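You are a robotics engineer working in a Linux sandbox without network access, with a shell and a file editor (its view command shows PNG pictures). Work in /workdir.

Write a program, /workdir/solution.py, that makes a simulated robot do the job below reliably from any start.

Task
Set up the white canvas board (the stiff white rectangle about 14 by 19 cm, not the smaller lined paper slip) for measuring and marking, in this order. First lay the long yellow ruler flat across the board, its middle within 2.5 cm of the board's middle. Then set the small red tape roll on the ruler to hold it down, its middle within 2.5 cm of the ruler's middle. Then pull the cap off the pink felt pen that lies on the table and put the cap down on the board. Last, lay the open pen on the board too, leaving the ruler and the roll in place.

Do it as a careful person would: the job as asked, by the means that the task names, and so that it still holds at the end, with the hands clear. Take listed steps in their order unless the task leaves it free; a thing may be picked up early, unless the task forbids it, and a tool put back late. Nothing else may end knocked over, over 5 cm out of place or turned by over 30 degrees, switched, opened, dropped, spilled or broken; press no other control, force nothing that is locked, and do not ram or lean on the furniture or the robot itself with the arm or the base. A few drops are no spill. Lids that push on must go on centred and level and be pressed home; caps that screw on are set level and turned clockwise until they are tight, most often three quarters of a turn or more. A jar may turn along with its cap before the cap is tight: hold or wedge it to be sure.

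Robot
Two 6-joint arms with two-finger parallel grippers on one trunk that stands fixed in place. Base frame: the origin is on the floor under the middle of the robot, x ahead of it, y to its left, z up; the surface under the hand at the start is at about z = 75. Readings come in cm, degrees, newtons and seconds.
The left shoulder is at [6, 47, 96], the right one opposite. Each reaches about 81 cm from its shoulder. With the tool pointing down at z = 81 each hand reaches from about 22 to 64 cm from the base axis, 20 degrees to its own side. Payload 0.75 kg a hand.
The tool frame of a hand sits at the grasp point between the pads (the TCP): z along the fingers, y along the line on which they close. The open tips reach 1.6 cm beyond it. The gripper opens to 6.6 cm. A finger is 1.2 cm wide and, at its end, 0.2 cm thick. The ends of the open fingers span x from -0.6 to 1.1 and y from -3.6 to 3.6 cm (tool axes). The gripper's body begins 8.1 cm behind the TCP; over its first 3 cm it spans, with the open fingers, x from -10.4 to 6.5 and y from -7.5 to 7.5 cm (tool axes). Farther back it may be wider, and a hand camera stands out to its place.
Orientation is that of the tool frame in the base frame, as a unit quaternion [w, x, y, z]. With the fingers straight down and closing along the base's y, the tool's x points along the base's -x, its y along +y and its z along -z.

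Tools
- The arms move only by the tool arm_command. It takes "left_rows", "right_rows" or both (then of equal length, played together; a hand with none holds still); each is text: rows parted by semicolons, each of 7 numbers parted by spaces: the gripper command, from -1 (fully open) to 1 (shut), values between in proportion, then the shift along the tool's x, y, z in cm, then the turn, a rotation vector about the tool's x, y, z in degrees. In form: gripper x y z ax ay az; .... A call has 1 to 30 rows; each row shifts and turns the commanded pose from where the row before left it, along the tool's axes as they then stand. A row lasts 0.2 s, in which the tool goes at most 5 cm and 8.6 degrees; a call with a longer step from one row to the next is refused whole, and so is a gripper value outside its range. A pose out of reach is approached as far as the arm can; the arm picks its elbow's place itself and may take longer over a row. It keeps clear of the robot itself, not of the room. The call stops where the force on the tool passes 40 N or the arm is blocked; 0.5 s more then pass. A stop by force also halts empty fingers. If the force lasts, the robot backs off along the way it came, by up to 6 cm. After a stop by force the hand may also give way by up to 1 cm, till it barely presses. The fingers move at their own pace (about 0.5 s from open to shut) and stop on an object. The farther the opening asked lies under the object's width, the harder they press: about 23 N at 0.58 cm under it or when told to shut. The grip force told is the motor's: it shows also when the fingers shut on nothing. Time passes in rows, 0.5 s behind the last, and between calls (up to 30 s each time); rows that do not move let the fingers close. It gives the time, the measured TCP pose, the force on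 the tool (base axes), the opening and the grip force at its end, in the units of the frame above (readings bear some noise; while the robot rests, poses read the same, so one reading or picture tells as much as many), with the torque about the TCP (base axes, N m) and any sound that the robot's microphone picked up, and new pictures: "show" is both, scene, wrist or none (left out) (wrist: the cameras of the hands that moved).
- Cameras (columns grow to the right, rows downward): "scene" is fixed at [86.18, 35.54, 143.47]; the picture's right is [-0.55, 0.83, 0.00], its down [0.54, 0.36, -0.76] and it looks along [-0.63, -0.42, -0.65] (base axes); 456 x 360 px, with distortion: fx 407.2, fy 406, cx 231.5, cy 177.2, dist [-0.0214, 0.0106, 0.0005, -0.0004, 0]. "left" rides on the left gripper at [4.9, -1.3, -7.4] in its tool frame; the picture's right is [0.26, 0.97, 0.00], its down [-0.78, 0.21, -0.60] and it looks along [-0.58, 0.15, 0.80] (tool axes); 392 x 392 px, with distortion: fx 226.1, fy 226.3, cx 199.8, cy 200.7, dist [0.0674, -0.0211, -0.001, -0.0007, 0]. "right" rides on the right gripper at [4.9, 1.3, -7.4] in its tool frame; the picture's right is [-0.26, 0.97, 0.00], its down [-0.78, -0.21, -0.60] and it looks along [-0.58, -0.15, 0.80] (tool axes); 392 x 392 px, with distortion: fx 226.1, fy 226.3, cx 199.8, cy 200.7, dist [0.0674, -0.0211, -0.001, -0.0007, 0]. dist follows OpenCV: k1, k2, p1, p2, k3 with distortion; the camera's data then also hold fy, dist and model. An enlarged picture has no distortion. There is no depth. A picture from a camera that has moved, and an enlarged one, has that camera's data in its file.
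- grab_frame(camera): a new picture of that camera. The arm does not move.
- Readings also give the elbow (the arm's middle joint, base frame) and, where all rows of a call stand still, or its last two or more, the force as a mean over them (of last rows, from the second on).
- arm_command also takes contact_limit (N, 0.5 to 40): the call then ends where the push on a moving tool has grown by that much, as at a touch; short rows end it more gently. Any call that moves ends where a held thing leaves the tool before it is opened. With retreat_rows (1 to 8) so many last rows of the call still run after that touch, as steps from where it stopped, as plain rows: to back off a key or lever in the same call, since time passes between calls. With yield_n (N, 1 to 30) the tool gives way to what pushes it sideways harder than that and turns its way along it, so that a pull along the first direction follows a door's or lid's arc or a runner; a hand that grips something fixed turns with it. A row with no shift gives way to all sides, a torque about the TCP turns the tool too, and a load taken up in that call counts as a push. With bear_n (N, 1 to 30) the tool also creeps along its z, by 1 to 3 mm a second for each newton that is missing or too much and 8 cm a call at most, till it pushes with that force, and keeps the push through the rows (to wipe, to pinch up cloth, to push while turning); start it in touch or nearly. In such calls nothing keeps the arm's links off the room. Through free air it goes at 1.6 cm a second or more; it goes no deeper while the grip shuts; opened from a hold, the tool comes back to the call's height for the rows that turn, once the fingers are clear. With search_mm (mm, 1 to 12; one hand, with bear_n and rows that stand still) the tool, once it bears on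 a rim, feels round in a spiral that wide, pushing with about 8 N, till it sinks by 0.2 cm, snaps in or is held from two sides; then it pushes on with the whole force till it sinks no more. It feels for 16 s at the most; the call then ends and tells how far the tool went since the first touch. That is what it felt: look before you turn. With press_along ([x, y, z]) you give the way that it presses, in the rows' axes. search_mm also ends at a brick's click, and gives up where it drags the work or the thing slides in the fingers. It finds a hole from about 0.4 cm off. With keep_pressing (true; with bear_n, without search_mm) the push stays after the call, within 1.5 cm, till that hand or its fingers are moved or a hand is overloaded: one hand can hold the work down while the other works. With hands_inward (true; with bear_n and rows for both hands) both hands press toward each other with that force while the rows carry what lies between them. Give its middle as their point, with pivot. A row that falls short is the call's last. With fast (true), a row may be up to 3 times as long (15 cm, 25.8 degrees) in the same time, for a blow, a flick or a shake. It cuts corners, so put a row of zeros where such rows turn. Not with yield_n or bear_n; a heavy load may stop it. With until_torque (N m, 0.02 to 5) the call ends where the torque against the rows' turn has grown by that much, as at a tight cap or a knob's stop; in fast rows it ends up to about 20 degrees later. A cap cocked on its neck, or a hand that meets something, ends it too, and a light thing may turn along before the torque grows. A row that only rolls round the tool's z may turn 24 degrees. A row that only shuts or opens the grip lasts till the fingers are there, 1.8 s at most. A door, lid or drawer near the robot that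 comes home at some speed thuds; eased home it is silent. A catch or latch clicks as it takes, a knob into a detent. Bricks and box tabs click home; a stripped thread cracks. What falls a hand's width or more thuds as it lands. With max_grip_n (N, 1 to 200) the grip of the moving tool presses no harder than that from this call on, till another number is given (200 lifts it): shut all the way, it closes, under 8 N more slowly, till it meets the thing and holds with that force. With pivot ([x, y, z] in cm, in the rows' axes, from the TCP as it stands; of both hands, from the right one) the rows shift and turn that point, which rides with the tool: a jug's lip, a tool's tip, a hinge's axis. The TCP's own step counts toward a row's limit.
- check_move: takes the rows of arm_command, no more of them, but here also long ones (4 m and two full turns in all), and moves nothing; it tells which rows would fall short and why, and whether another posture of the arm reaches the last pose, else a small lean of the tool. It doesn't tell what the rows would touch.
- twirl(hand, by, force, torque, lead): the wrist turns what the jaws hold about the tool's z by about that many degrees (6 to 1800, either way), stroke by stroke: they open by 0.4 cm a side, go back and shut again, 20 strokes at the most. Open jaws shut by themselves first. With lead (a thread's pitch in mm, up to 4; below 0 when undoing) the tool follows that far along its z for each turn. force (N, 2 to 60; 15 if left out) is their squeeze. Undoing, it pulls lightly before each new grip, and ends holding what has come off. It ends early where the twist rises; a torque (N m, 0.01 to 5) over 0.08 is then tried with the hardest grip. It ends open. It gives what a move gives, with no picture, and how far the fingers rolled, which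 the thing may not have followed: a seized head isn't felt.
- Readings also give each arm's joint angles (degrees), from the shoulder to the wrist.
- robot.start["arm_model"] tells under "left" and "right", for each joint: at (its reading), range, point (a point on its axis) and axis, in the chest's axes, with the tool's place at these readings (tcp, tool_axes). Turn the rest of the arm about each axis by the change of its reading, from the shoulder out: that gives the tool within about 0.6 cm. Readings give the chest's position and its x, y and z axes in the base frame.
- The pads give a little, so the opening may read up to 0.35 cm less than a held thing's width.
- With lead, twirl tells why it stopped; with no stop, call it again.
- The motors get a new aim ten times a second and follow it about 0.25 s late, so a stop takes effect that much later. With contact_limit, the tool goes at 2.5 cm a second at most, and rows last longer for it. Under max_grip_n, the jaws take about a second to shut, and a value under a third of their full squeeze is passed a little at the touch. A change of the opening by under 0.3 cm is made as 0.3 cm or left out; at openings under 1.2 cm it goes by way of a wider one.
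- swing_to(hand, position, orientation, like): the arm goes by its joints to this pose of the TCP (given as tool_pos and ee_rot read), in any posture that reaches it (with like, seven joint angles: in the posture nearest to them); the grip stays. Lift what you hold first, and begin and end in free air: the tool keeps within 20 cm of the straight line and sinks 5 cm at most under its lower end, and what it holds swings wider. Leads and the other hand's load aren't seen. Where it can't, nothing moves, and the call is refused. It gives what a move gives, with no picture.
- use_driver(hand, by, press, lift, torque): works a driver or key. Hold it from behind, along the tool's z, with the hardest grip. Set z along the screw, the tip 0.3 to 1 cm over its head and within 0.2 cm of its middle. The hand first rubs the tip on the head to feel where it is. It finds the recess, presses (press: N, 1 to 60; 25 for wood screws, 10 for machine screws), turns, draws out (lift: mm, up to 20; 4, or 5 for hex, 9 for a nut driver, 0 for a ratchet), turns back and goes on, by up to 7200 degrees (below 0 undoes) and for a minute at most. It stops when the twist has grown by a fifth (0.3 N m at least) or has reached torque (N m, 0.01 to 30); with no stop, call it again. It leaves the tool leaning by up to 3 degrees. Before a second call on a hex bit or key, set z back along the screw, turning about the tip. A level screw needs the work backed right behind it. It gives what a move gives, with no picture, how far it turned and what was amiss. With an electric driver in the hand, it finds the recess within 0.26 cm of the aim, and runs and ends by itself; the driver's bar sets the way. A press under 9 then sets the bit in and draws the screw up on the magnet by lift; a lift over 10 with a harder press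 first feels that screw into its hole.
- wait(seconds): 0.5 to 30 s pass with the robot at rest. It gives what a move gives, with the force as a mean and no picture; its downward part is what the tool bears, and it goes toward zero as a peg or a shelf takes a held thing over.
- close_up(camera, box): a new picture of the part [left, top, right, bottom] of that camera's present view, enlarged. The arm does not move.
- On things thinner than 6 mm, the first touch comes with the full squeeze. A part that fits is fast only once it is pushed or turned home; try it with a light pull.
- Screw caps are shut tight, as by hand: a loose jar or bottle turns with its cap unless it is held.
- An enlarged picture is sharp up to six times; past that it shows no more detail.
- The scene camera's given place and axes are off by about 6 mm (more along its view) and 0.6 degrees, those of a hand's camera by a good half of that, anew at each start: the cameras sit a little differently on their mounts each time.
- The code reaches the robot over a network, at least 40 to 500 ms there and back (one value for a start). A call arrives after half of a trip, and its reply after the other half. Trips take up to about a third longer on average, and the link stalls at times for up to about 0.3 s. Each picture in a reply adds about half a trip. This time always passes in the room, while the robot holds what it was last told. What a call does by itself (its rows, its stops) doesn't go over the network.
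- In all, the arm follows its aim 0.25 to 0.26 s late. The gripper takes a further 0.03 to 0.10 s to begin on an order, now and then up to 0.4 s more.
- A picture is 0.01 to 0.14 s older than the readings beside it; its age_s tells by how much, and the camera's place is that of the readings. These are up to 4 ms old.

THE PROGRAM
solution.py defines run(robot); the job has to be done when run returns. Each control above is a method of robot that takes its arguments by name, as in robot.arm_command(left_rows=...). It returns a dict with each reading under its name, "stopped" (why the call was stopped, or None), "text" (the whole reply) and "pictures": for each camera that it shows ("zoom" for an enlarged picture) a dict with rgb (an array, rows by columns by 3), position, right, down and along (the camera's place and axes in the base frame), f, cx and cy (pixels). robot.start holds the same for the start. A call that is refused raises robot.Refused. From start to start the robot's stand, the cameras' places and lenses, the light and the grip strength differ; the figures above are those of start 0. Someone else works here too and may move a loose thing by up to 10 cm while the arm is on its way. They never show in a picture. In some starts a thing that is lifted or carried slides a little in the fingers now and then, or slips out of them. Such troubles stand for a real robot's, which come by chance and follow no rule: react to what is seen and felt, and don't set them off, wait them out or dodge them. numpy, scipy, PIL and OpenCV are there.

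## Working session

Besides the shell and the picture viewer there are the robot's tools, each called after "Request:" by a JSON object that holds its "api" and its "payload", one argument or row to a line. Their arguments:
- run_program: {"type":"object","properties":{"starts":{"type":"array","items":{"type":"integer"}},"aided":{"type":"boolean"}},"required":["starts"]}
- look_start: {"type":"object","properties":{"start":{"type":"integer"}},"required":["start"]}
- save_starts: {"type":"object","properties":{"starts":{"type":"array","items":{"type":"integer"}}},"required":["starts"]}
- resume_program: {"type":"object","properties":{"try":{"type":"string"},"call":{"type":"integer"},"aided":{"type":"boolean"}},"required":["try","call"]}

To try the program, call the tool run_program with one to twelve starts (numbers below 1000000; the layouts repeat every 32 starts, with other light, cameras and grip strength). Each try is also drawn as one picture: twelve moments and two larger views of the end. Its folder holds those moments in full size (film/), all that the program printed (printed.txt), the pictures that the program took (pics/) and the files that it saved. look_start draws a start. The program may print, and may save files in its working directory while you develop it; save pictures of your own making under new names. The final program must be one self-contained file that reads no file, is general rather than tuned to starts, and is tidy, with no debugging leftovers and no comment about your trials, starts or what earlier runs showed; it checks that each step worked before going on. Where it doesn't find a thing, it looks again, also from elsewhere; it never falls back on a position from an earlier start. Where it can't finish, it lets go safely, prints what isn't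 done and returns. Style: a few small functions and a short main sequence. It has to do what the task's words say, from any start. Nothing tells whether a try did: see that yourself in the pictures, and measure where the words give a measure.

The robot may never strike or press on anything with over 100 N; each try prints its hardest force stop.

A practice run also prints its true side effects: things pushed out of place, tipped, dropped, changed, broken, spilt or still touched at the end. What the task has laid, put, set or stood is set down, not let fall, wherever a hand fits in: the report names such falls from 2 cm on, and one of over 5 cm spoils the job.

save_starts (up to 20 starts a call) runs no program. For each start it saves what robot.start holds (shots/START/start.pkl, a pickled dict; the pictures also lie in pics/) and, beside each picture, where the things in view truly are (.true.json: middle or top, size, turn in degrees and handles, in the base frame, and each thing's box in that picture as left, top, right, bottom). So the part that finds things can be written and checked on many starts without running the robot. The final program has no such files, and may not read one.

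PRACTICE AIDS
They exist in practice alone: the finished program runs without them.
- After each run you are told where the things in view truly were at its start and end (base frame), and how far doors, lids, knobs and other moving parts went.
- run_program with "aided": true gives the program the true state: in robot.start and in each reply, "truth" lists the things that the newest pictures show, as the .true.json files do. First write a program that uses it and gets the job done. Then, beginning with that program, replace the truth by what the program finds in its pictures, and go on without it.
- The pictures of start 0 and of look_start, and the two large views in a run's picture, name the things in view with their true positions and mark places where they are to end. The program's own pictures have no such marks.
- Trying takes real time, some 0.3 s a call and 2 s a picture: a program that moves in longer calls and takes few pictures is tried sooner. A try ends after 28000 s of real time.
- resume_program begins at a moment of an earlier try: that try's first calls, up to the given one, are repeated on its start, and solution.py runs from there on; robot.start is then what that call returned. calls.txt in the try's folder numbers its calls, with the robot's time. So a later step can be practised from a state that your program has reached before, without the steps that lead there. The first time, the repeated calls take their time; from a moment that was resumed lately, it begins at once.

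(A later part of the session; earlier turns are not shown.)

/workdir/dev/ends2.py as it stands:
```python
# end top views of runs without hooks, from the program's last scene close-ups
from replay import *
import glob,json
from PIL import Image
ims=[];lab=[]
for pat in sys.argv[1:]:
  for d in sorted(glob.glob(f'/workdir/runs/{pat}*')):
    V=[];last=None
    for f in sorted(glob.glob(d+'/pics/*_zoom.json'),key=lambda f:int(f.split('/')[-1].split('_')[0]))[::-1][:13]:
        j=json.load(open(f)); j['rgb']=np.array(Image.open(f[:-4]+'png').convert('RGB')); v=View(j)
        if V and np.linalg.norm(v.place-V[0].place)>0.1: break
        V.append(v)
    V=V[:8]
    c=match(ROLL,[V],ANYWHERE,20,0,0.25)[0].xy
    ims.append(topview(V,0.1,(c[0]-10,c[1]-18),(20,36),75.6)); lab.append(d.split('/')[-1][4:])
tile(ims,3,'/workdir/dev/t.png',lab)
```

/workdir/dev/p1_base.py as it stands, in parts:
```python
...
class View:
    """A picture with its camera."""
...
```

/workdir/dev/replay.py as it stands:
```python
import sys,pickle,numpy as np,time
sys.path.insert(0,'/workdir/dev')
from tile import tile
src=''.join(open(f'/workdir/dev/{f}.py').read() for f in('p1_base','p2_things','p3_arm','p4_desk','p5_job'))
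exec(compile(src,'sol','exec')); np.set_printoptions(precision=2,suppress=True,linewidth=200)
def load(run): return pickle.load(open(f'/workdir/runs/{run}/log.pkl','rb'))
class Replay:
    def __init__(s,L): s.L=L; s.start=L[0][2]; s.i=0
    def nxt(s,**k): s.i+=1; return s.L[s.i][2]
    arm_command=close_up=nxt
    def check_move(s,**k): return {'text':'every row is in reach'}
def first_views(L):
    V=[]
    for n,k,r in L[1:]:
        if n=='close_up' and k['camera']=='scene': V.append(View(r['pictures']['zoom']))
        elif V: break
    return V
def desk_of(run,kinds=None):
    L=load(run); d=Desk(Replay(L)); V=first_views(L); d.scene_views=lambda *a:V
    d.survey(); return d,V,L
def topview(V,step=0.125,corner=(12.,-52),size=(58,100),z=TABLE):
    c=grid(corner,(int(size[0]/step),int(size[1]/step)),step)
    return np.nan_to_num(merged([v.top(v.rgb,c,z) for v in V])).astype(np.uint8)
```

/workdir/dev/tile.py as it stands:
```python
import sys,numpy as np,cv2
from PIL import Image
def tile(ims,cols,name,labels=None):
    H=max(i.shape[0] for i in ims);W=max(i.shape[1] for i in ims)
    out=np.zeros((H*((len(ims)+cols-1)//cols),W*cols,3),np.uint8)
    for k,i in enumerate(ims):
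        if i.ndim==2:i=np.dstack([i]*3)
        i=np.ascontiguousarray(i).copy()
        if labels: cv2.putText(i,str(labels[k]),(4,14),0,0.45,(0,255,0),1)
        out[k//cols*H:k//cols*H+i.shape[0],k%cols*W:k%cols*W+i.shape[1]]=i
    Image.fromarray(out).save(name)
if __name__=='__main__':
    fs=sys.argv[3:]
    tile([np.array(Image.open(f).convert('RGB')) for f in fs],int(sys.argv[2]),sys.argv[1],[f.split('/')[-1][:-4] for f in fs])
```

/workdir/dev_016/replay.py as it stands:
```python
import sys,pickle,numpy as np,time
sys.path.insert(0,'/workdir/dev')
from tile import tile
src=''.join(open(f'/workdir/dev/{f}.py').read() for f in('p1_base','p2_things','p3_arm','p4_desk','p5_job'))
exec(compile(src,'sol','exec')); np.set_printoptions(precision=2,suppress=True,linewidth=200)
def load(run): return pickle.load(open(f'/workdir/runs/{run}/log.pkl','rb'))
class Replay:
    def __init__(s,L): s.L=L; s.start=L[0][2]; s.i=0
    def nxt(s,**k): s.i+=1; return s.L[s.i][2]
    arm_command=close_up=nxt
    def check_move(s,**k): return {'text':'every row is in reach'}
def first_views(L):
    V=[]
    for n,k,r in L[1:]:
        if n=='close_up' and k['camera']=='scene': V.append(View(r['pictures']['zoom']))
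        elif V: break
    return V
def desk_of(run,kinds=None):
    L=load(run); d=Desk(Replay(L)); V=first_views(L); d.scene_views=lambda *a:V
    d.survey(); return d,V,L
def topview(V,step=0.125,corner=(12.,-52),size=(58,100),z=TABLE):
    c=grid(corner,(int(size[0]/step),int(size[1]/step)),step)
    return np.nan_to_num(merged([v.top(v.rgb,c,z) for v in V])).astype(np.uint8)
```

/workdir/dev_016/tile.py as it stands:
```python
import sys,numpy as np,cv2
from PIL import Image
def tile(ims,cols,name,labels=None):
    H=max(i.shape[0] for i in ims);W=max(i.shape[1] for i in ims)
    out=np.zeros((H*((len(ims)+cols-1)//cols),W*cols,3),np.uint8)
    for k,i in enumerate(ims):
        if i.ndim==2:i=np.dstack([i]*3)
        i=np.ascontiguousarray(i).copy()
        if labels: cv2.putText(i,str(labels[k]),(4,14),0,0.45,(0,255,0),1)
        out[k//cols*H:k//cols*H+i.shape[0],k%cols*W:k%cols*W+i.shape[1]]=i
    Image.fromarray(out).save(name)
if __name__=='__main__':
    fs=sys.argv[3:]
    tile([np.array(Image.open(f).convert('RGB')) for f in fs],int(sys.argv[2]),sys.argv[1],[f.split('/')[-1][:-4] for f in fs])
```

Request:
{"api": "run_program", "payload": {
  "starts": [300,301,302,303,304,305,306,307,308,309,310,311]
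}}

```text
start 300: the program ran to its end; ended at 622 s after 362 calls; force stops 0; side effects: none; picture: runs/019_start300/film.png
truly, at the start (base frame, cm): ruler middle [34.0, -25.0, 75.1], turned 90.0 degrees; canvas board middle [40.0, 6.0, 75.2], turned 90.0 degrees; paper tape roll middle [40.0, 25.0, 75.7], turned 90.0 degrees; felt pen middle [52.3, -25.0, 75.5], turned 90.0 degrees; roller drum middle [57.5, 0.0, 76.6], turned to 0.6 degrees (shut 0.0, open 360.0); lined note slip middle [57.5, 15.5, 75.0], its own corners [[60.7, 8.9, 75.0], [61.8, 21.5, 75.0], [54.3, 22.2, 75.0], [53.2, 9.5, 75.0]], 100% lying open; felt pen cap middle [58.5, -25.0, 75.5], turned 90.0 degrees; rubber roller middle [58.4, -6.6, 76.2], turned 98.0 degrees; rubber stamp middle [56.0, 28.5, 78.9], turned 105.0 degrees; gel pen cap middle [64.2, -44.7, 88.2], turned 172.0 degrees; paper burnisher middle [66.5, 10.0, 75.3], turned 102.0 degrees; ballpoint pen cap middle [65.6, -43.7, 87.6], turned 128.0 degrees; felt pen cap middle [63.1, -48.3, 89.4], turned -91.0 degrees; lamp cut-out middle [67.6, -22.5, 75.0], its own corners [[68.6, -25.2, 75.0], [68.9, -22.1, 75.0], [65.8, -21.4, 75.0], [67.1, -25.0, 75.0]], 100% lying open; envelope cut-out middle [68.5, -14.5, 75.0], its own corners [[69.8, -17.3, 75.0], [70.5, -12.1, 75.1], [67.2, -11.6, 75.1], [66.5, -16.9, 75.0]], 100% lying open; camera cut-out middle [68.4, -3.5, 75.0], its own corners [[69.2, -5.6, 75.0], [70.1, -1.9, 75.1], [67.9, -1.4, 75.1], [67.0, -5.1, 75.0]], 100% lying open
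truly, at the end (base frame, cm): ruler middle [40.2, 6.2, 75.5], turned 89.0 degrees; canvas board middle [39.7, 6.2, 75.2], turned 90.0 degrees; paper tape roll middle [40.4, 5.8, 76.4], turned 90.0 degrees; felt pen middle [44.6, 6.0, 75.9], turned -180.0 degrees; felt pen cap middle [63.1, -48.3, 89.4], turned -91.0 degrees; felt pen cap middle [64.2, -50.0, 88.6], turned -41.0 degrees; gel pen cap middle [64.2, -44.7, 88.2], turned 172.0 degrees; ballpoint pen cap middle [65.6, -43.7, 87.6], turned 128.0 degrees; permanent marker cap middle [67.0, -47.3, 87.7], turned 90.0 degrees; whiteboard marker cap middle [67.0, -49.1, 87.1], turned 28.0 degrees
truly, parts that move: roller drum turns from 0 (shut) to 360 (open) degrees: 0.6 at the start, 0.6 to 0.6 on the way, 0.6 at the end; binder clip jaw turns from 0 (shut) to 35 (open) degrees: -0 at the start, -0 to -0 on the way, -0 at the end; ink pad lid turns from 0 (shut) to 180 (open) degrees: 180 at the start, 180 to 180 on the way, 180 at the end
looking again: the right hand stopped in row 8 (right hand): the held thing left the tool; the commanded pose is now the measured one
looking again: the right hand stopped in row 6 (right hand): the held thing left the tool; the commanded pose is now the measured one
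looking again: the right hand stopped in row 11 (right hand): the held thing left the tool; the commanded pose is now the measured one

start 301: the program ran to its end; ended at 374 s after 245 calls; force stops 0; side effects: none; picture: runs/019_start301/film.png
truly, at the start (base frame, cm): ruler middle [29.0, -25.0, 75.1], turned 90.0 degrees; canvas board middle [35.0, 6.0, 75.2], turned 90.0 degrees; paper tape roll middle [35.0, 25.0, 75.7], turned 90.0 degrees; felt pen middle [47.3, -25.0, 75.5], turned 90.0 degrees; lined note slip middle [52.5, 15.5, 75.0], its own corners [[55.7, 8.8, 75.0], [56.8, 21.5, 75.0], [49.3, 22.2, 75.0], [48.2, 9.5, 75.0]], 100% lying open; roller drum middle [52.5, 0.0, 76.6], turned to 0.6 degrees (shut 0.0, open 360.0); felt pen cap middle [53.5, -25.0, 75.5], turned 90.0 degrees; rubber stamp middle [51.0, 28.5, 78.9], turned 105.0 degrees; rubber roller middle [53.4, -6.6, 76.2], turned 98.0 degrees; gel pen cap middle [59.2, -44.7, 88.2], turned 172.0 degrees; ballpoint pen cap middle [60.6, -43.7, 87.6], turned 127.0 degrees; felt pen cap middle [58.1, -48.4, 89.4], turned -91.0 degrees; paper burnisher middle [61.5, 10.0, 75.3], turned 102.0 degrees; lamp cut-out middle [62.6, -22.6, 75.0], its own corners [[63.6, -25.3, 75.0], [63.9, -22.1, 75.0], [60.8, -21.4, 75.0], [62.1, -25.0, 75.0]], 100% lying open; envelope cut-out middle [63.5, -14.6, 75.0], its own corners [[64.8, -17.3, 75.0], [65.5, -12.2, 75.1], [62.2, -11.7, 75.1], [61.5, -16.9, 75.0]], 100% lying open; pencil middle [62.4, -43.9, 84.0], turned 80.0 degrees
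truly, at the end (base frame, cm): ruler middle [35.0, 5.9, 75.5], turned 83.0 degrees; canvas board middle [35.1, 5.9, 75.2], turned 90.0 degrees; paper tape roll middle [35.1, 6.0, 76.4], turned 92.0 degrees; felt pen middle [39.6, 5.5, 75.9], turned -180.0 degrees; felt pen cap middle [58.1, -48.4, 89.4], turned -91.0 degrees; felt pen cap middle [59.2, -50.1, 88.6], turned -41.0 degrees; gel pen cap middle [59.2, -44.7, 88.2], turned 172.0 degrees; ballpoint pen cap middle [60.6, -43.7, 87.6], turned 127.0 degrees; permanent marker cap middle [62.0, -47.4, 87.7], turned 90.0 degrees; whiteboard marker cap middle [62.0, -49.1, 87.1], turned 28.0 degrees; paint marker cap middle [63.6, -48.5, 86.4], turned 124.0 degrees; felt pen middle [59.0, -48.1, 83.0], turned -91.0 degrees; highlighter cap middle [63.6, -46.5, 84.8], turned -121.0 degrees; felt pen middle [59.9, -49.5, 82.6], turned -41.0 degrees; pencil middle [62.4, -43.9, 84.0], turned 80.0 degrees; ballpoint pen middle [60.9, -44.4, 82.1], turned 127.0 degrees
truly, parts that move: roller drum turns from 0 (shut) to 360 (open) degrees: 0.6 at the start, 0.6 to 0.6 on the way, 0.6 at the end; ink pad lid turns from 0 (shut) to 180 (open) degrees: 180 at the start, 180 to 180 on the way, 180 at the end; binder clip jaw turns from 0 (shut) to 35 (open) degrees: -0 at the start, -0 to -0 on the way, -0 at the end

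start 302: the program ran to its end; ended at 514 s after 305 calls; force stops 0; side effects: none; picture: runs/019_start302/film.png
truly, at the start (base frame, cm): ruler middle [24.0, -25.0, 75.1], turned 90.0 degrees; canvas board middle [30.0, 6.0, 75.2], turned 90.0 degrees; paper tape roll middle [30.0, 25.0, 75.7], turned 90.0 degrees; felt pen middle [42.3, -25.0, 75.5], turned 90.0 degrees; lined note slip middle [47.5, 15.5, 75.0], its own corners [[50.7, 8.9, 75.0], [51.8, 21.5, 75.0], [44.3, 22.2, 75.0], [43.2, 9.5, 75.0]], 100% lying open; roller drum middle [47.5, 0.0, 76.6], turned to 0.6 degrees (shut 0.0, open 360.0); rubber stamp middle [46.0, 28.5, 78.9], turned 105.0 degrees; paper burnisher middle [56.5, 10.0, 75.3], turned 102.0 degrees; felt pen cap middle [48.5, -25.0, 75.5], turned 90.0 degrees; rubber roller middle [48.4, -6.6, 76.2], turned 98.0 degrees; camera cut-out middle [58.4, -3.5, 75.0], its own corners [[59.2, -5.6, 75.0], [60.1, -1.9, 75.1], [57.9, -1.4, 75.1], [57.0, -5.1, 75.0]], 100% lying open; plywood tag middle [55.5, 30.0, 75.1], turned 98.0 degrees; lamp cut-out middle [57.6, -22.5, 75.0], its own corners [[58.6, -25.3, 75.0], [58.9, -22.1, 75.0], [55.8, -21.4, 75.0], [57.1, -25.0, 75.0]], 100% lying open; felt pen cap middle [53.1, -48.3, 89.4], turned -91.0 degrees; envelope cut-out middle [58.5, -14.5, 75.0], its own corners [[59.8, -17.3, 75.0], [60.5, -12.1, 75.1], [57.2, -11.6, 75.1], [56.5, -16.9, 75.0]], 100% lying open; plywood tag middle [49.0, 37.5, 75.1], turned 170.0 degrees
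truly, at the end (base frame, cm): ruler middle [30.3, 5.3, 75.5], turned 90.0 degrees; canvas board middle [30.0, 6.1, 75.2], turned 90.0 degrees; paper tape roll middle [30.6, 5.3, 76.4], turned 85.0 degrees; felt pen middle [35.0, 5.3, 75.9], turned 179.0 degrees; felt pen cap middle [53.1, -48.3, 89.4], turned -91.0 degrees; gel pen cap middle [54.2, -44.7, 88.2], turned 172.0 degrees; felt pen cap middle [54.2, -50.0, 88.6], turned -41.0 degrees; ballpoint pen cap middle [55.6, -43.7, 87.6], turned 128.0 degrees; permanent marker cap middle [57.0, -47.3, 87.7], turned 90.0 degrees; whiteboard marker cap middle [57.0, -49.1, 87.1], turned 28.0 degrees; paint marker cap middle [58.6, -48.4, 86.4], turned 124.0 degrees; felt pen middle [54.0, -48.1, 83.0], turned -91.0 degrees; highlighter cap middle [58.6, -46.5, 84.8], turned -121.0 degrees; pencil middle [57.4, -43.9, 84.0], turned 80.0 degrees; felt pen middle [54.9, -49.5, 82.6], turned -41.0 degrees; ballpoint pen middle [56.0, -44.4, 82.1], turned 128.0 degrees
truly, parts that move: roller drum turns from 0 (shut) to 360 (open) degrees: 0.6 at the start, 0.6 to 0.6 on the way, 0.6 at the end; ink pad lid turns from 0 (shut) to 180 (open) degrees: 180 at the start, 180 to 180 on the way, 180 at the end; binder clip jaw turns from 0 (shut) to 35 (open) degrees: -0 at the start, -0 to -0 on the way, -0 at the end

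start 303: the program ran to its end; ended at 596 s after 387 calls; force stops 0; side effects: none; picture: runs/019_start303/film.png
truly, at the start (base frame, cm): ruler middle [34.0, -25.0, 75.1], turned 90.0 degrees; canvas board middle [40.0, 6.0, 75.2], turned 90.0 degrees; paper tape roll middle [40.0, 25.0, 75.7], turned 90.0 degrees; felt pen middle [52.3, -25.0, 75.5], turned 90.0 degrees; gel pen cap middle [64.2, -44.7, 88.2], turned 172.0 degrees; felt pen cap middle [58.5, -25.0, 75.5], turned 90.0 degrees; ballpoint pen cap middle [65.6, -43.7, 87.6], turned 127.0 degrees; felt pen cap middle [63.1, -48.4, 89.4], turned -91.0 degrees; felt pen cap middle [64.2, -50.1, 88.6], turned -41.0 degrees; permanent marker cap middle [67.0, -47.4, 87.7], turned 90.0 degrees; pencil middle [67.4, -43.9, 84.0], turned 80.0 degrees; gel pen middle [64.8, -45.2, 82.4], turned 172.0 degrees; ballpoint pen middle [65.9, -44.4, 82.1], turned 127.0 degrees; whiteboard marker cap middle [67.0, -49.1, 87.1], turned 28.0 degrees; rubber roller middle [58.4, -6.6, 76.2], turned 98.0 degrees; felt pen middle [64.0, -48.1, 83.0], turned -91.0 degrees
truly, at the end (base frame, cm): ruler middle [40.7, 6.2, 75.5], turned 90.0 degrees; canvas board middle [39.9, 6.1, 75.2], turned 90.0 degrees; paper tape roll middle [40.4, 5.5, 76.4], turned 60.0 degrees; felt pen middle [44.9, 5.9, 75.9], turned 178.0 degrees; felt pen cap middle [63.1, -48.4, 89.4], turned -91.0 degrees; felt pen cap middle [64.2, -50.1, 88.6], turned -41.0 degrees; gel pen cap middle [64.2, -44.7, 88.2], turned 172.0 degrees; ballpoint pen cap middle [65.6, -43.7, 87.6], turned 127.0 degrees; permanent marker cap middle [67.0, -47.4, 87.7], turned 90.0 degrees; whiteboard marker cap middle [67.0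, -49.1, 87.1], turned 28.0 degrees
truly, parts that move: roller drum turns from 0 (shut) to 360 (open) degrees: 0.6 at the start, 0.6 to 0.6 on the way, 0.6 at the end; ink pad lid turns from 0 (shut) to 180 (open) degrees: 180 at the start, 180 to 180 on the way, 180 at the end
looking again: the roll is not where it was
looking again: the cap is not in the left hand

start 304: the program ran to its end; ended at 546 s after 321 calls; force stops 0; side effects: none; picture: runs/019_start304/film.png
truly, at the start (base frame, cm): ruler middle [29.0, -25.0, 75.1], turned 90.0 degrees; canvas board middle [35.0, 6.0, 75.2], turned 90.0 degrees; paper tape roll middle [35.0, 25.0, 75.7], turned 90.0 degrees; felt pen middle [47.3, -25.0, 75.5], turned 90.0 degrees; lined note slip middle [52.5, 15.5, 75.0], its own corners [[55.7, 8.9, 75.0], [56.8, 21.5, 75.0], [49.3, 22.2, 75.0], [48.2, 9.5, 75.0]], 100% lying open; roller drum middle [52.5, 0.0, 76.6], turned to 0.6 degrees (shut 0.0, open 360.0); rubber stamp middle [51.0, 28.5, 78.9], turned 105.0 degrees; paper burnisher middle [61.5, 10.0, 75.3], turned 102.0 degrees; rubber roller middle [53.4, -6.6, 76.2], turned 98.0 degrees; felt pen cap middle [53.5, -25.0, 75.5], turned 90.0 degrees; camera cut-out middle [63.4, -3.5, 75.0], its own corners [[64.2, -5.6, 75.0], [65.1, -1.9, 75.1], [62.9, -1.4, 75.1], [62.0, -5.1, 75.0]], 100% lying open; plywood tag middle [60.5, 30.0, 75.1], turned 98.0 degrees; lamp cut-out middle [62.6, -22.5, 75.0], its own corners [[63.6, -25.2, 75.0], [63.9, -22.1, 75.0], [60.8, -21.4, 75.0], [62.1, -25.0, 75.0]], 100% lying open; envelope cut-out middle [63.5, -14.5, 75.0], its own corners [[64.8, -17.3, 75.0], [65.5, -12.1, 75.1], [62.2, -11.6, 75.1], [61.5, -16.9, 75.0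]], 100% lying open; plywood tag middle [54.0, 37.5, 75.1], turned 170.0 degrees; gel pen cap middle [59.2, -44.7, 88.2], turned 172.0 degrees
truly, at the end (base frame, cm): ruler middle [35.7, 5.7, 75.5], turned 90.0 degrees; canvas board middle [35.1, 5.9, 75.2], turned 90.0 degrees; paper tape roll middle [36.0, 5.6, 76.4], turned 89.0 degrees; felt pen middle [40.3, 6.1, 75.9], turned 179.0 degrees; felt pen cap middle [58.1, -48.3, 89.4], turned -91.0 degrees; gel pen cap middle [59.2, -44.7, 88.2], turned 172.0 degrees; felt pen cap middle [59.2, -50.0, 88.6], turned -41.0 degrees; ballpoint pen cap middle [60.6, -43.7, 87.6], turned 128.0 degrees; permanent marker cap middle [62.0, -47.3, 87.7], turned 90.0 degrees; whiteboard marker cap middle [62.0, -49.1, 87.1], turned 28.0 degrees; paint marker cap middle [63.6, -48.4, 86.4], turned 124.0 degrees; felt pen middle [59.0, -48.1, 83.0], turned -91.0 degrees; highlighter cap middle [63.6, -46.5, 84.8], turned -121.0 degrees; gel pen middle [59.8, -45.2, 82.4], turned 172.0 degrees; felt pen middle [59.9, -49.5, 82.6], turned -41.0 degrees; pencil middle [62.4, -43.9, 84.0], turned 80.0 degrees
truly, parts that move: roller drum turns from 0 (shut) to 360 (open) degrees: 0.6 at the start, 0.6 to 0.6 on the way, 0.6 at the end; ink pad lid turns from 0 (shut) to 180 (open) degrees: 180 at the start, 180 to 180 on the way, 180 at the end
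looking again: the right hand stopped in row 7 (right hand): the held thing left the tool; the commanded pose is now the measured one
looking again: the right hand stopped in row 1 (right hand): the held thing left the tool; the commanded pose is now the measured one

start 305: the program ran to its end; ended at 431 s after 300 calls; force stops 0; side effects: none; picture: runs/019_start305/film.png
truly, at the start (base frame, cm): ruler middle [24.0, -25.0, 75.1], turned 90.0 degrees; canvas board middle [30.0, 6.0, 75.2], turned 90.0 degrees; paper tape roll middle [30.0, 25.0, 75.7], turned 90.0 degrees; felt pen middle [42.3, -25.0, 75.5], turned 90.0 degrees; roller drum middle [47.5, 0.0, 76.6], turned to 0.6 degrees (shut 0.0, open 360.0); lined note slip middle [47.5, 15.5, 75.0], its own corners [[50.7, 8.9, 75.0], [51.8, 21.5, 75.0], [44.3, 22.2, 75.0], [43.2, 9.5, 75.0]], 100% lying open; rubber roller middle [48.4, -6.6, 76.2], turned 98.0 degrees; felt pen cap middle [48.5, -25.0, 75.5], turned 90.0 degrees; rubber stamp middle [46.0, 28.5, 78.9], turned 105.0 degrees; paper burnisher middle [56.5, 10.0, 75.3], turned 102.0 degrees; felt pen cap middle [53.1, -48.3, 89.4], turned -91.0 degrees; camera cut-out middle [58.4, -3.5, 75.0], its own corners [[59.2, -5.6, 75.0], [60.1, -1.9, 75.1], [57.9, -1.4, 75.1], [57.0, -5.1, 75.0]], 100% lying open; lamp cut-out middle [57.6, -22.5, 75.0], its own corners [[58.6, -25.3, 75.0], [58.9, -22.1, 75.0], [55.8, -21.4, 75.0], [57.1, -25.0, 75.0]], 100% lying open; felt pen cap middle [54.2, -50.0, 88.6], turned -41.0 degrees; envelope cut-out middle [58.5, -14.5, 75.0], its own corners [[59.8, -17.3, 75.0], [60.5, -12.1, 75.1], [57.2, -11.6, 75.1], [56.5, -16.9, 75.0]], 100% lying open; plant cut-out middle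 [59.9, -8.5, 75.0], its own corners [[62.0, -8.4, 75.0], [61.7, -7.3, 75.0], [58.3, -7.6, 75.1], [59.1, -10.2, 75.0]], 100% lying open
truly, at the end (base frame, cm): ruler middle [29.9, 5.7, 75.5], turned 91.0 degrees; canvas board middle [30.1, 6.2, 75.2], turned 94.0 degrees; paper tape roll middle [30.2, 5.3, 76.4], turned 61.0 degrees; felt pen middle [34.1, 5.5, 75.9], turned -176.0 degrees; felt pen cap middle [53.1, -48.3, 89.4], turned -91.0 degrees; felt pen cap middle [54.2, -50.0, 88.6], turned -41.0 degrees; gel pen cap middle [54.2, -44.7, 88.2], turned 172.0 degrees; ballpoint pen cap middle [55.6, -43.7, 87.6], turned 128.0 degrees; permanent marker cap middle [57.0, -47.3, 87.7], turned 90.0 degrees; whiteboard marker cap middle [57.0, -49.1, 87.1], turned 28.0 degrees; paint marker cap middle [58.6, -48.4, 86.4], turned 124.0 degrees; felt pen middle [54.0, -48.1, 83.0], turned -91.0 degrees; highlighter cap middle [58.6, -46.5, 84.8], turned -121.0 degrees; pencil middle [57.4, -43.9, 84.0], turned 80.0 degrees; felt pen middle [54.9, -49.5, 82.6], turned -41.0 degrees; ballpoint pen middle [56.0, -44.4, 82.1], turned 128.0 degrees
truly, parts that move: roller drum turns from 0 (shut) to 360 (open) degrees: 0.6 at the start, 0.6 to 0.6 on the way, 0.6 at the end; ink pad lid turns from 0 (shut) to 180 (open) degrees: 180 at the start, 180 to 180 on the way, 180 at the end; binder clip jaw turns from 0 (shut) to 35 (open) degrees: -0 at the start, -0 to -0 on the way, -0 at the end

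start 306: the program ran to its end; ended at 428 s after 260 calls; force stops 0; side effects: none; picture: runs/019_start306/film.png
truly, at the start (base frame, cm): ruler middle [29.0, -25.0, 75.1], turned 90.0 degrees; canvas board middle [35.0, 6.0, 75.2], turned 90.0 degrees; paper tape roll middle [35.0, 25.0, 75.7], turned 90.0 degrees; felt pen middle [47.3, -25.0, 75.5], turned 90.0 degrees; felt pen cap middle [53.5, -25.0, 75.5], turned 90.0 degrees; ballpoint pen cap middle [60.6, -43.7, 87.6], turned 127.0 degrees; lined note slip middle [52.5, 15.5, 75.0], its own corners [[55.7, 8.8, 75.0], [56.8, 21.5, 75.0], [49.3, 22.2, 75.0], [48.2, 9.5, 75.0]], 100% lying open; roller drum middle [52.5, 0.0, 76.6], turned to 0.6 degrees (shut 0.0, open 360.0); rubber roller middle [53.4, -6.6, 76.2], turned 98.0 degrees; rubber stamp middle [51.0, 28.5, 78.9], turned 105.0 degrees; pencil middle [62.4, -43.9, 84.0], turned 80.0 degrees; lamp cut-out middle [62.6, -22.6, 75.0], its own corners [[63.6, -25.3, 75.0], [63.9, -22.1, 75.0], [60.8, -21.4, 75.0], [62.1, -25.0, 75.0]], 100% lying open; ballpoint pen middle [60.9, -44.4, 82.1], turned 127.0 degrees; highlighter cap middle [63.6, -46.5, 84.8], turned -121.0 degrees; envelope cut-out middle [63.5, -14.6, 75.0], its own corners [[64.8, -17.3, 75.0], [65.5, -12.2, 75.1], [62.2, -11.7, 75.1], [61.5, -16.9, 75.0]], 100% lying open; paper burnisher middle [61.5, 10.0, 75.3], turned 102.0 degrees
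truly, at the end (base frame, cm): ruler middle [35.2, 5.3, 75.5], turned 92.0 degrees; canvas board middle [34.8, 5.8, 75.2], turned 93.0 degrees; paper tape roll middle [35.6, 5.3, 76.4], turned 89.0 degrees; felt pen middle [39.8, 5.4, 75.9], turned -179.0 degrees; felt pen cap middle [58.1, -48.4, 89.4], turned -91.0 degrees; gel pen cap middle [59.2, -44.7, 88.2], turned 172.0 degrees; felt pen cap middle [59.2, -50.1, 88.6], turned -41.0 degrees; ballpoint pen cap middle [60.6, -43.7, 87.6], turned 127.0 degrees; permanent marker cap middle [62.0, -47.4, 87.7], turned 90.0 degrees; whiteboard marker cap middle [62.0, -49.1, 87.1], turned 28.0 degrees; paint marker cap middle [63.6, -48.5, 86.4], turned 124.0 degrees; felt pen middle [59.0, -48.1, 83.0], turned -91.0 degrees; highlighter cap middle [63.6, -46.5, 84.8], turned -121.0 degrees; felt pen middle [59.9, -49.5, 82.6], turned -41.0 degrees; pencil middle [62.4, -43.9, 84.0], turned 80.0 degrees; ballpoint pen middle [60.9, -44.4, 82.1], turned 127.0 degrees
truly, parts that move: roller drum turns from 0 (shut) to 360 (open) degrees: 0.6 at the start, 0.6 to 0.6 on the way, 0.6 at the end

start 307: the program ran to its end; ended at 426 s after 302 calls; force stops 0; side effects: none; picture: runs/019_start307/film.png
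truly, at the start (base frame, cm): ruler middle [24.0, -25.0, 75.1], turned 90.0 degrees; canvas board middle [30.0, 6.0, 75.2], turned 90.0 degrees; paper tape roll middle [30.0, 25.0, 75.7], turned 90.0 degrees; felt pen middle [42.3, -25.0, 75.5], turned 90.0 degrees; felt pen cap middle [48.5, -25.0, 75.5], turned 90.0 degrees; gel pen cap middle [54.2, -44.7, 88.2], turned 172.0 degrees; ballpoint pen cap middle [55.6, -43.7, 87.6], turned 127.0 degrees; lamp cut-out middle [57.6, -22.6, 75.0], its own corners [[58.6, -25.3, 75.0], [58.9, -22.1, 75.0], [55.8, -21.4, 75.0], [57.1, -25.0, 75.0]], 100% lying open; rubber roller middle [48.4, -6.6, 76.2], turned 98.0 degrees; envelope cut-out middle [58.5, -14.6, 75.0], its own corners [[59.8, -17.3, 75.0], [60.5, -12.2, 75.1], [57.2, -11.7, 75.1], [56.5, -16.9, 75.0]], 100% lying open; permanent marker cap middle [57.0, -47.4, 87.7], turned 90.0 degrees; ballpoint pen middle [55.9, -44.4, 82.1], turned 127.0 degrees; roller drum middle [47.5, 0.0, 76.6], turned to 0.6 degrees (shut 0.0, open 360.0); whiteboard marker cap middle [57.0, -49.1, 87.1], turned 28.0 degrees; lined note slip middle [47.5, 15.5, 75.0], its own corners [[50.7, 8.8, 75.0], [51.8, 21.5, 75.0], [44.3, 22.2, 75.0], [43.2, 9.5, 75.0]], 100% lying open; paint marker cap middle [58.6, -48.5, 86.4], turned 124.0 degrees
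truly, at the end (base frame, cm): ruler middle [30.2, 6.4, 75.5], turned 81.0 degrees; canvas board middle [30.0, 5.9, 75.2], turned 90.0 degrees; paper tape roll middle [30.2, 6.7, 76.4], turned 96.0 degrees; felt pen middle [35.0, 5.5, 75.9], turned 179.0 degrees; felt pen cap middle [53.1, -48.4, 89.4], turned -91.0 degrees; felt pen cap middle [54.2, -50.1, 88.6], turned -41.0 degrees; gel pen cap middle [54.2, -44.7, 88.2], turned 172.0 degrees; ballpoint pen cap middle [55.6, -43.7, 87.6], turned 127.0 degrees; permanent marker cap middle [57.0, -47.4, 87.7], turned 90.0 degrees; whiteboard marker cap middle [57.0, -49.1, 87.1], turned 28.0 degrees; paint marker cap middle [58.6, -48.5, 86.4], turned 124.0 degrees; felt pen middle [54.0, -48.1, 83.0], turned -91.0 degrees; highlighter cap middle [58.6, -46.5, 84.8], turned -121.0 degrees; felt pen middle [54.9, -49.5, 82.6], turned -41.0 degrees; pencil middle [57.4, -43.9, 84.0], turned 80.0 degrees; ballpoint pen middle [55.9, -44.4, 82.1], turned 127.0 degrees
truly, parts that move: roller drum turns from 0 (shut) to 360 (open) degrees: 0.6 at the start, 0.6 to 0.6 on the way, 0.6 at the end; ink pad lid turns from 0 (shut) to 180 (open) degrees: 180 at the start, 180 to 180 on the way, 180 at the end

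start 308: the program ran to its end; ended at 435 s after 274 calls; force stops 0; side effects: none; picture: runs/019_start308/film.png
truly, at the start (base frame, cm): ruler middle [29.0, -25.0, 75.1], turned 90.0 degrees; canvas board middle [35.0, 6.0, 75.2], turned 90.0 degrees; paper tape roll middle [35.0, 25.0, 75.7], turned 90.0 degrees; felt pen middle [47.3, -25.0, 75.5], turned 90.0 degrees; roller drum middle [52.5, 0.0, 76.6], turned to 0.6 degrees (shut 0.0, open 360.0); lined note slip middle [52.5, 15.5, 75.0], its own corners [[55.7, 8.8, 75.0], [56.8, 21.5, 75.0], [49.3, 22.2, 75.0], [48.2, 9.5, 75.0]], 100% lying open; rubber stamp middle [51.0, 28.5, 78.9], turned 105.0 degrees; paper burnisher middle [61.5, 10.0, 75.3], turned 102.0 degrees; rubber roller middle [53.4, -6.6, 76.2], turned 98.0 degrees; camera cut-out middle [63.4, -3.5, 75.0], its own corners [[64.2, -5.7, 75.0], [65.1, -2.0, 75.1], [62.9, -1.4, 75.1], [62.0, -5.1, 75.0]], 100% lying open; felt pen cap middle [53.5, -25.0, 75.5], turned 90.0 degrees; plywood tag middle [60.5, 30.0, 75.1], turned 98.0 degrees; plant cut-out middle [64.9, -8.5, 75.0], its own corners [[67.0, -8.4, 75.0], [66.6, -7.3, 75.0], [63.3, -7.7, 75.1], [64.1, -10.2, 75.0]], 100% lying open; plywood tag middle [54.0, 37.5, 75.1], turned 170.0 degrees; clock cut-out middle [70.1, -2.3, 75.0], its own corners [[71.2, -4.0, 75.0], [71.9, -1.9, 75.1], [69.1, -0.8, 75.1], [68.5, -3.3, 75.0]], 100% lying open; ballpoint pen cap middle [60.6, -43.7, 87.6], turned 127.0 degrees
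truly, at the end (base frame, cm): ruler middle [35.1, 6.1, 75.5], turned 91.0 degrees; canvas board middle [34.8, 6.2, 75.2], turned 91.0 degrees; paper tape roll middle [35.1, 6.1, 76.4], turned 89.0 degrees; felt pen middle [40.0, 6.1, 75.9], turned -180.0 degrees; felt pen cap middle [58.1, -48.4, 89.4], turned -91.0 degrees; felt pen cap middle [59.2, -50.1, 88.6], turned -41.0 degrees; gel pen cap middle [59.2, -44.7, 88.2], turned 172.0 degrees; ballpoint pen cap middle [60.6, -43.7, 87.6], turned 127.0 degrees; permanent marker cap middle [62.0, -47.4, 87.7], turned 90.0 degrees; whiteboard marker cap middle [62.0, -49.1, 87.1], turned 28.0 degrees; paint marker cap middle [63.6, -48.5, 86.4], turned 124.0 degrees; felt pen middle [59.0, -48.1, 83.0], turned -91.0 degrees; highlighter cap middle [63.6, -46.5, 84.8], turned -121.0 degrees; felt pen middle [59.9, -49.5, 82.6], turned -41.0 degrees; pencil middle [62.4, -43.9, 84.0], turned 80.0 degrees; rubber stamp middle [51.0, 28.5, 78.9], turned 105.0 degrees
truly, parts that move: roller drum turns from 0 (shut) to 360 (open) degrees: 0.6 at the start, 0.6 to 0.6 on the way, 0.6 at the end; binder clip jaw turns from 0 (shut) to 35 (open) degrees: -0 at the start, -0 to -0 on the way, -0 at the end; binder clip jaw turns from 0 (shut) to 35 (open) degrees: -0 at the start, -0 to -0 on the way, -0 at the end; ink pad lid turns from 0 (shut) to 180 (open) degrees: 180 at the start, 180 to 180 on the way, 180 at the end; binder clip jaw turns from 0 (shut) to 35 (open) degrees: -0 at the start, -0 to -0 on the way, -0 at the end
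looking again: the ruler has been moved

start 309: the program ran to its end; ended at 484 s after 332 calls; force stops 0; side effects: none; picture: runs/019_start309/film.png
truly, at the start (base frame, cm): ruler middle [24.0, -25.0, 75.1], turned 90.0 degrees; canvas board middle [30.0, 6.0, 75.2], turned 90.0 degrees; paper tape roll middle [30.0, 25.0, 75.7], turned 90.0 degrees; felt pen middle [42.3, -25.0, 75.5], turned 90.0 degrees; felt pen cap middle [48.5, -25.0, 75.5], turned 90.0 degrees; gel pen cap middle [54.2, -44.7, 88.2], turned 172.0 degrees; ballpoint pen cap middle [55.6, -43.7, 87.6], turned 127.0 degrees; felt pen cap middle [53.1, -48.4, 89.4], turned -91.0 degrees; lined note slip middle [47.5, 15.5, 75.0], its own corners [[50.7, 8.8, 75.0], [51.8, 21.5, 75.0], [44.3, 22.2, 75.0], [43.2, 9.5, 75.0]], 100% lying open; rubber roller middle [48.4, -6.6, 76.2], turned 98.0 degrees; roller drum middle [47.5, 0.0, 76.6], turned to 0.6 degrees (shut 0.0, open 360.0); lamp cut-out middle [57.6, -22.6, 75.0], its own corners [[58.6, -25.3, 75.0], [58.9, -22.1, 75.0], [55.8, -21.4, 75.0], [57.1, -25.0, 75.0]], 100% lying open; pencil middle [57.4, -43.9, 84.0], turned 80.0 degrees; rubber stamp middle [46.0, 28.5, 78.9], turned 105.0 degrees; felt pen cap middle [54.2, -50.1, 88.6], turned -41.0 degrees; gel pen middle [54.8, -45.2, 82.4], turned 172.0 degrees
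truly, at the end (base frame, cm): ruler middle [29.3, 6.3, 75.5], turned 89.0 degrees; canvas board middle [29.3, 6.7, 75.2], turned 88.0 degrees; paper tape roll middle [29.7, 6.2, 76.4], turned 85.0 degrees; felt pen middle [34.0, 6.7, 75.9], turned 178.0 degrees; felt pen cap middle [53.1, -48.4, 89.4], turned -91.0 degrees; felt pen cap middle [54.2, -50.1, 88.6], turned -41.0 degrees; gel pen cap middle [54.2, -44.7, 88.2], turned 172.0 degrees; ballpoint pen cap middle [55.6, -43.7, 87.6], turned 127.0 degrees; permanent marker cap middle [57.0, -47.4, 87.7], turned 90.0 degrees; whiteboard marker cap middle [57.0, -49.1, 87.1], turned 28.0 degrees; paint marker cap middle [58.6, -48.5, 86.4], turned 124.0 degrees; felt pen middle [54.0, -48.1, 83.0], turned -91.0 degrees; highlighter cap middle [58.6, -46.5, 84.8], turned -121.0 degrees; pencil middle [57.4, -43.9, 84.0], turned 80.0 degrees; gel pen middle [54.8, -45.2, 82.4], turned 172.0 degrees; felt pen middle [54.9, -49.5, 82.6], turned -41.0 degrees
truly, parts that move: roller drum turns from 0 (shut) to 360 (open) degrees: 0.6 at the start, 0.6 to 0.6 on the way, 0.6 at the end; ink pad lid turns from 0 (shut) to 180 (open) degrees: 180 at the start, 180 to 180 on the way, 180 at the end
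looking again: the right hand stopped in row 9 (right hand): the held thing left the tool; the commanded pose is now the measured one

start 310: the program ran to its end; ended at 437 s after 299 calls; force stops 0; side effects: none; picture: runs/019_start310/film.png
truly, at the start (base frame, cm): ruler middle [29.0, -25.0, 75.1], turned 90.0 degrees; canvas board middle [35.0, 6.0, 75.2], turned 90.0 degrees; paper tape roll middle [35.0, 25.0, 75.7], turned 90.0 degrees; felt pen middle [47.3, -25.0, 75.5], turned 90.0 degrees; roller drum middle [52.5, 0.0, 76.6], turned to 0.6 degrees (shut 0.0, open 360.0); lined note slip middle [52.5, 15.5, 75.0], its own corners [[55.7, 8.8, 75.0], [56.8, 21.5, 75.0], [49.3, 22.2, 75.0], [48.2, 9.5, 75.0]], 100% lying open; gel pen cap middle [59.2, -44.7, 88.2], turned 172.0 degrees; felt pen cap middle [53.5, -25.0, 75.5], turned 90.0 degrees; ballpoint pen cap middle [60.6, -43.7, 87.6], turned 127.0 degrees; rubber roller middle [53.4, -6.6, 76.2], turned 98.0 degrees; rubber stamp middle [51.0, 28.5, 78.9], turned 105.0 degrees; paper burnisher middle [61.5, 10.0, 75.3], turned 102.0 degrees; pencil middle [62.4, -43.9, 84.0], turned 80.0 degrees; gel pen middle [59.8, -45.2, 82.4], turned 172.0 degrees; ballpoint pen middle [60.9, -44.4, 82.1], turned 127.0 degrees; highlighter cap middle [63.6, -46.5, 84.8], turned -121.0 degrees
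truly, at the end (base frame, cm): ruler middle [35.2, 5.5, 75.5], turned 91.0 degrees; canvas board middle [34.7, 6.1, 75.2], turned 93.0 degrees; paper tape roll middle [35.3, 5.3, 76.4], turned 63.0 degrees; felt pen middle [39.8, 5.6, 75.9], turned -179.0 degrees; felt pen cap middle [58.1, -48.4, 89.4], turned -91.0 degrees; felt pen cap middle [59.2, -50.1, 88.6], turned -41.0 degrees; gel pen cap middle [59.2, -44.7, 88.2], turned 172.0 degrees; ballpoint pen cap middle [60.6, -43.7, 87.6], turned 127.0 degrees; permanent marker cap middle [62.0, -47.4, 87.7], turned 90.0 degrees; whiteboard marker cap middle [62.0, -49.1, 87.1], turned 28.0 degrees; paint marker cap middle [63.6, -48.5, 86.4], turned 124.0 degrees; felt pen middle [59.0, -48.1, 83.0], turned -91.0 degrees; highlighter cap middle [63.6, -46.5, 84.8], turned -121.0 degrees; felt pen middle [59.9, -49.5, 82.6], turned -41.0 degrees; pencil middle [62.4, -43.9, 84.0], turned 80.0 degrees; ballpoint pen middle [60.9, -44.4, 82.1], turned 127.0 degrees
truly, parts that move: roller drum turns from 0 (shut) to 360 (open) degrees: 0.6 at the start, 0.6 to 0.6 on the way, 0.6 at the end; ink pad lid turns from 0 (shut) to 180 (open) degrees: 180 at the start, 180 to 180 on the way, 180 at the end
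looking again: the roll is not where it was

start 311: the program ran to its end; ended at 548 s after 343 calls; force stops 0; side effects: none; picture: runs/019_start311/film.png
truly, at the start (base frame, cm): ruler middle [24.0, -25.0, 75.1], turned 90.0 degrees; canvas board middle [30.0, 6.0, 75.2], turned 90.0 degrees; paper tape roll middle [30.0, 25.0, 75.7], turned 90.0 degrees; felt pen middle [42.3, -25.0, 75.5], turned 90.0 degrees; lined note slip middle [47.5, 15.5, 75.0], its own corners [[50.7, 8.8, 75.0], [51.8, 21.5, 75.0], [44.3, 22.2, 75.0], [43.2, 9.5, 75.0]], 100% lying open; roller drum middle [47.5, 0.0, 76.6], turned to 0.6 degrees (shut 0.0, open 360.0); paper burnisher middle [56.5, 10.0, 75.3], turned 102.0 degrees; rubber stamp middle [46.0, 28.5, 78.9], turned 105.0 degrees; rubber roller middle [48.4, -6.6, 76.2], turned 98.0 degrees; felt pen cap middle [48.5, -25.0, 75.5], turned 90.0 degrees; camera cut-out middle [58.4, -3.5, 75.0], its own corners [[59.2, -5.7, 75.0], [60.1, -2.0, 75.1], [57.9, -1.4, 75.1], [57.0, -5.1, 75.0]], 100% lying open; ballpoint pen cap middle [55.6, -43.7, 87.6], turned 127.0 degrees; plant cut-out middle [59.9, -8.5, 75.0], its own corners [[62.0, -8.4, 75.0], [61.6, -7.3, 75.0], [58.3, -7.7, 75.1], [59.1, -10.2, 75.0]], 100% lying open; clock cut-out middle [65.1, -2.3, 75.0], its own corners [[66.2, -4.0, 75.0], [66.9, -1.9, 75.1], [64.1, -0.8, 75.1], [63.5, -3.3, 75.0]], 100% lying open; plywood tag middle [49.0, 37.5, 75.1], turned 170.0 degrees; pencil middle [57.4, -43.9, 84.0], turned 80.0 degrees
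truly, at the end (base frame, cm): ruler middle [30.1, 5.4, 75.5], turned 89.0 degrees; canvas board middle [30.1, 5.9, 75.2], turned 90.0 degrees; paper tape roll middle [30.3, 5.8, 76.4], turned 89.0 degrees; felt pen middle [34.8, 5.5, 75.9], turned 180.0 degrees; felt pen cap middle [53.1, -48.4, 89.4], turned -91.0 degrees; felt pen cap middle [54.2, -50.1, 88.6], turned -41.0 degrees; gel pen cap middle [54.2, -44.7, 88.2], turned 172.0 degrees; ballpoint pen cap middle [55.6, -43.7, 87.6], turned 127.0 degrees; permanent marker cap middle [57.0, -47.4, 87.7], turned 90.0 degrees; whiteboard marker cap middle [57.0, -49.1, 87.1], turned 28.0 degrees; paint marker cap middle [58.6, -48.5, 86.4], turned 124.0 degrees; felt pen middle [54.0, -48.1, 83.0], turned -91.0 degrees; highlighter cap middle [58.6, -46.5, 84.8], turned -121.0 degrees; felt pen middle [54.9, -49.5, 82.6], turned -41.0 degrees; pencil middle [57.4, -43.9, 84.0], turned 80.0 degrees; ballpoint pen middle [55.9, -44.4, 82.1], turned 127.0 degrees
truly, parts that move: roller drum turns from 0 (shut) to 360 (open) degrees: 0.6 at the start, 0.6 to 0.6 on the way, 0.6 at the end; ink pad lid turns from 0 (shut) to 180 (open) degrees: 180 at the start, 180 to 180 on the way, 180 at the end
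looking again: the right hand can't get down to the ruler this way
```

```bash
cd /workdir/dev && python3 ends2.py 019; for s in 300 303 304 309; do echo == $s; grep -n "left the tool\|pop\|thud" ../runs/019_start$s/calls.txt | cut -c1-160 | head -6; done; head -c 500 ../runs/019_start303/calls.txt
```

```text
== 300
== 303
== 304
== 309
1 5.4 s arm_command
2 9.3 s arm_command
3 9.5 s close_up
4 9.6 s close_up
5 9.8 s close_up
6 9.9 s close_up
7 10.0 s close_up
8 14.2 s close_up
9 18.4 s close_up
10 18.9 s close_up
11 19.3 s close_up
12 19.8 s close_up
13 20.8 s check_move
14 20.9 s check_move
15 27.5 s arm_command
16 29.0 s arm_command
17 29.1 s close_up
18 35.3 s arm_command
19 37.3 s arm_command
20 37.4 s close_up
21 38.3 s close_up
22 38.7 s check_move
23 40.1 s arm_command
24 42.1 s arm_command
25 42.2 s close_up
26 42.7 s 
```

View /workdir/dev/t.png

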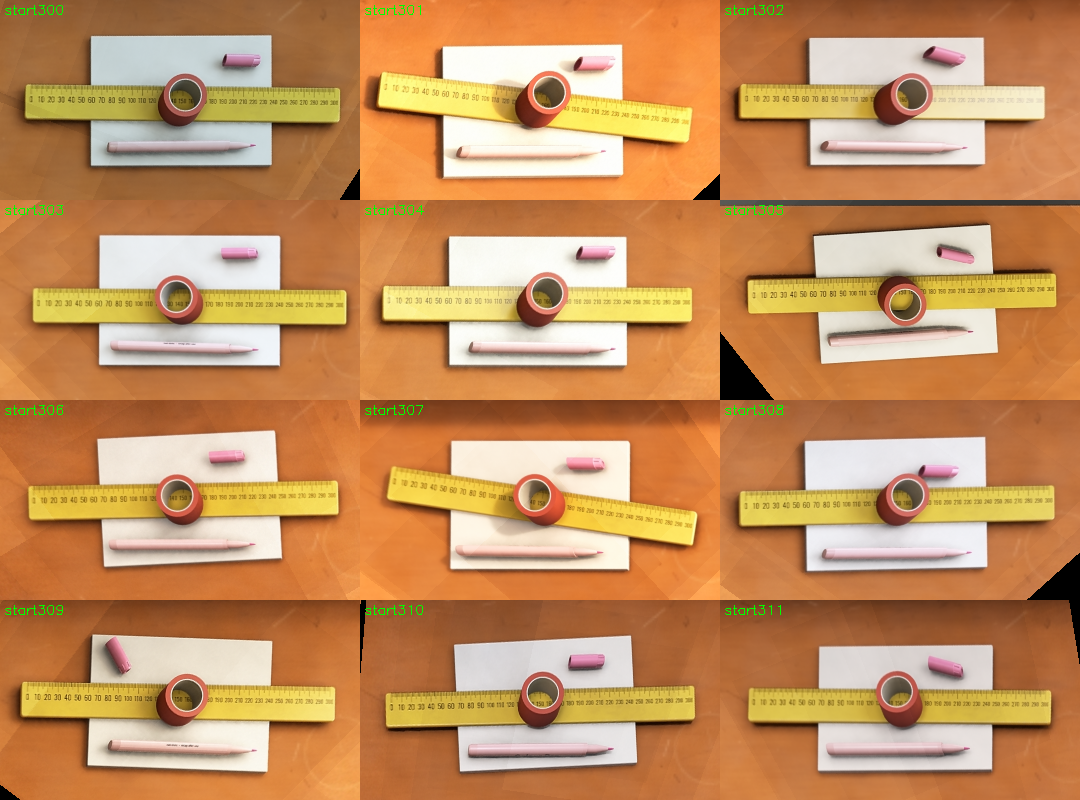

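View /workdir/runs/019_start303/film.png

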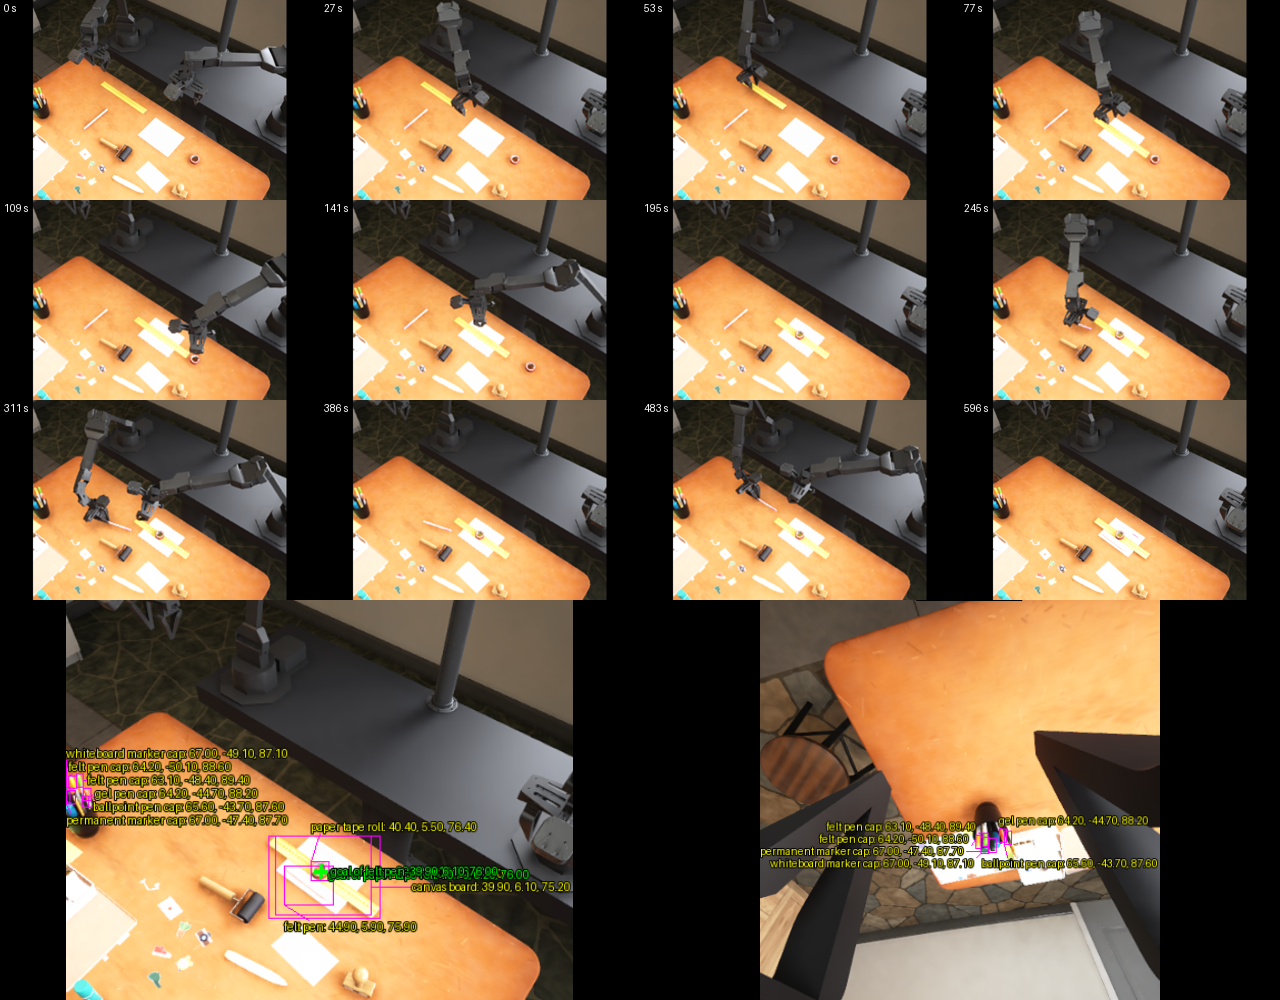

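```bash
cd /workdir/dev && cat > story.py <<'P'
# one top view for each survey of a run, from its pics
from replay import *
import glob,json
from PIL import Image
ims=[];lab=[]
for run in sys.argv[1:]:
    d='/workdir/runs/'+run; groups=[[]]; eye=None
    for f in sorted(glob.glob(d+'/pics/*_zoom.json'),key=lambda f:int(f.split('/')[-1].split('_')[0])):
        j=json.load(open(f)); eye=eye or j['position']
        if j['position']==eye: groups[-1].append((f,j))
        else: groups.append([])
    for k,g in enumerate([g for g in groups if len(g)>=8]):
        V=[View({**j,'rgb':np.array(Image.open(f[:-4]+'png').convert('RGB'))}) for f,j in g[-10:-5]+g[-5:][:0]]
        ims.append(topview(V,0.3,(16.,-45),(48,78),75.3)); lab.append(f'{run[9:]}.{k}')
tile(ims,5,'/workdir/dev/t.png',lab)
P
python3 story.py 019_start300 019_start303 019_start304 019_start309
```

```text
(no output)
```

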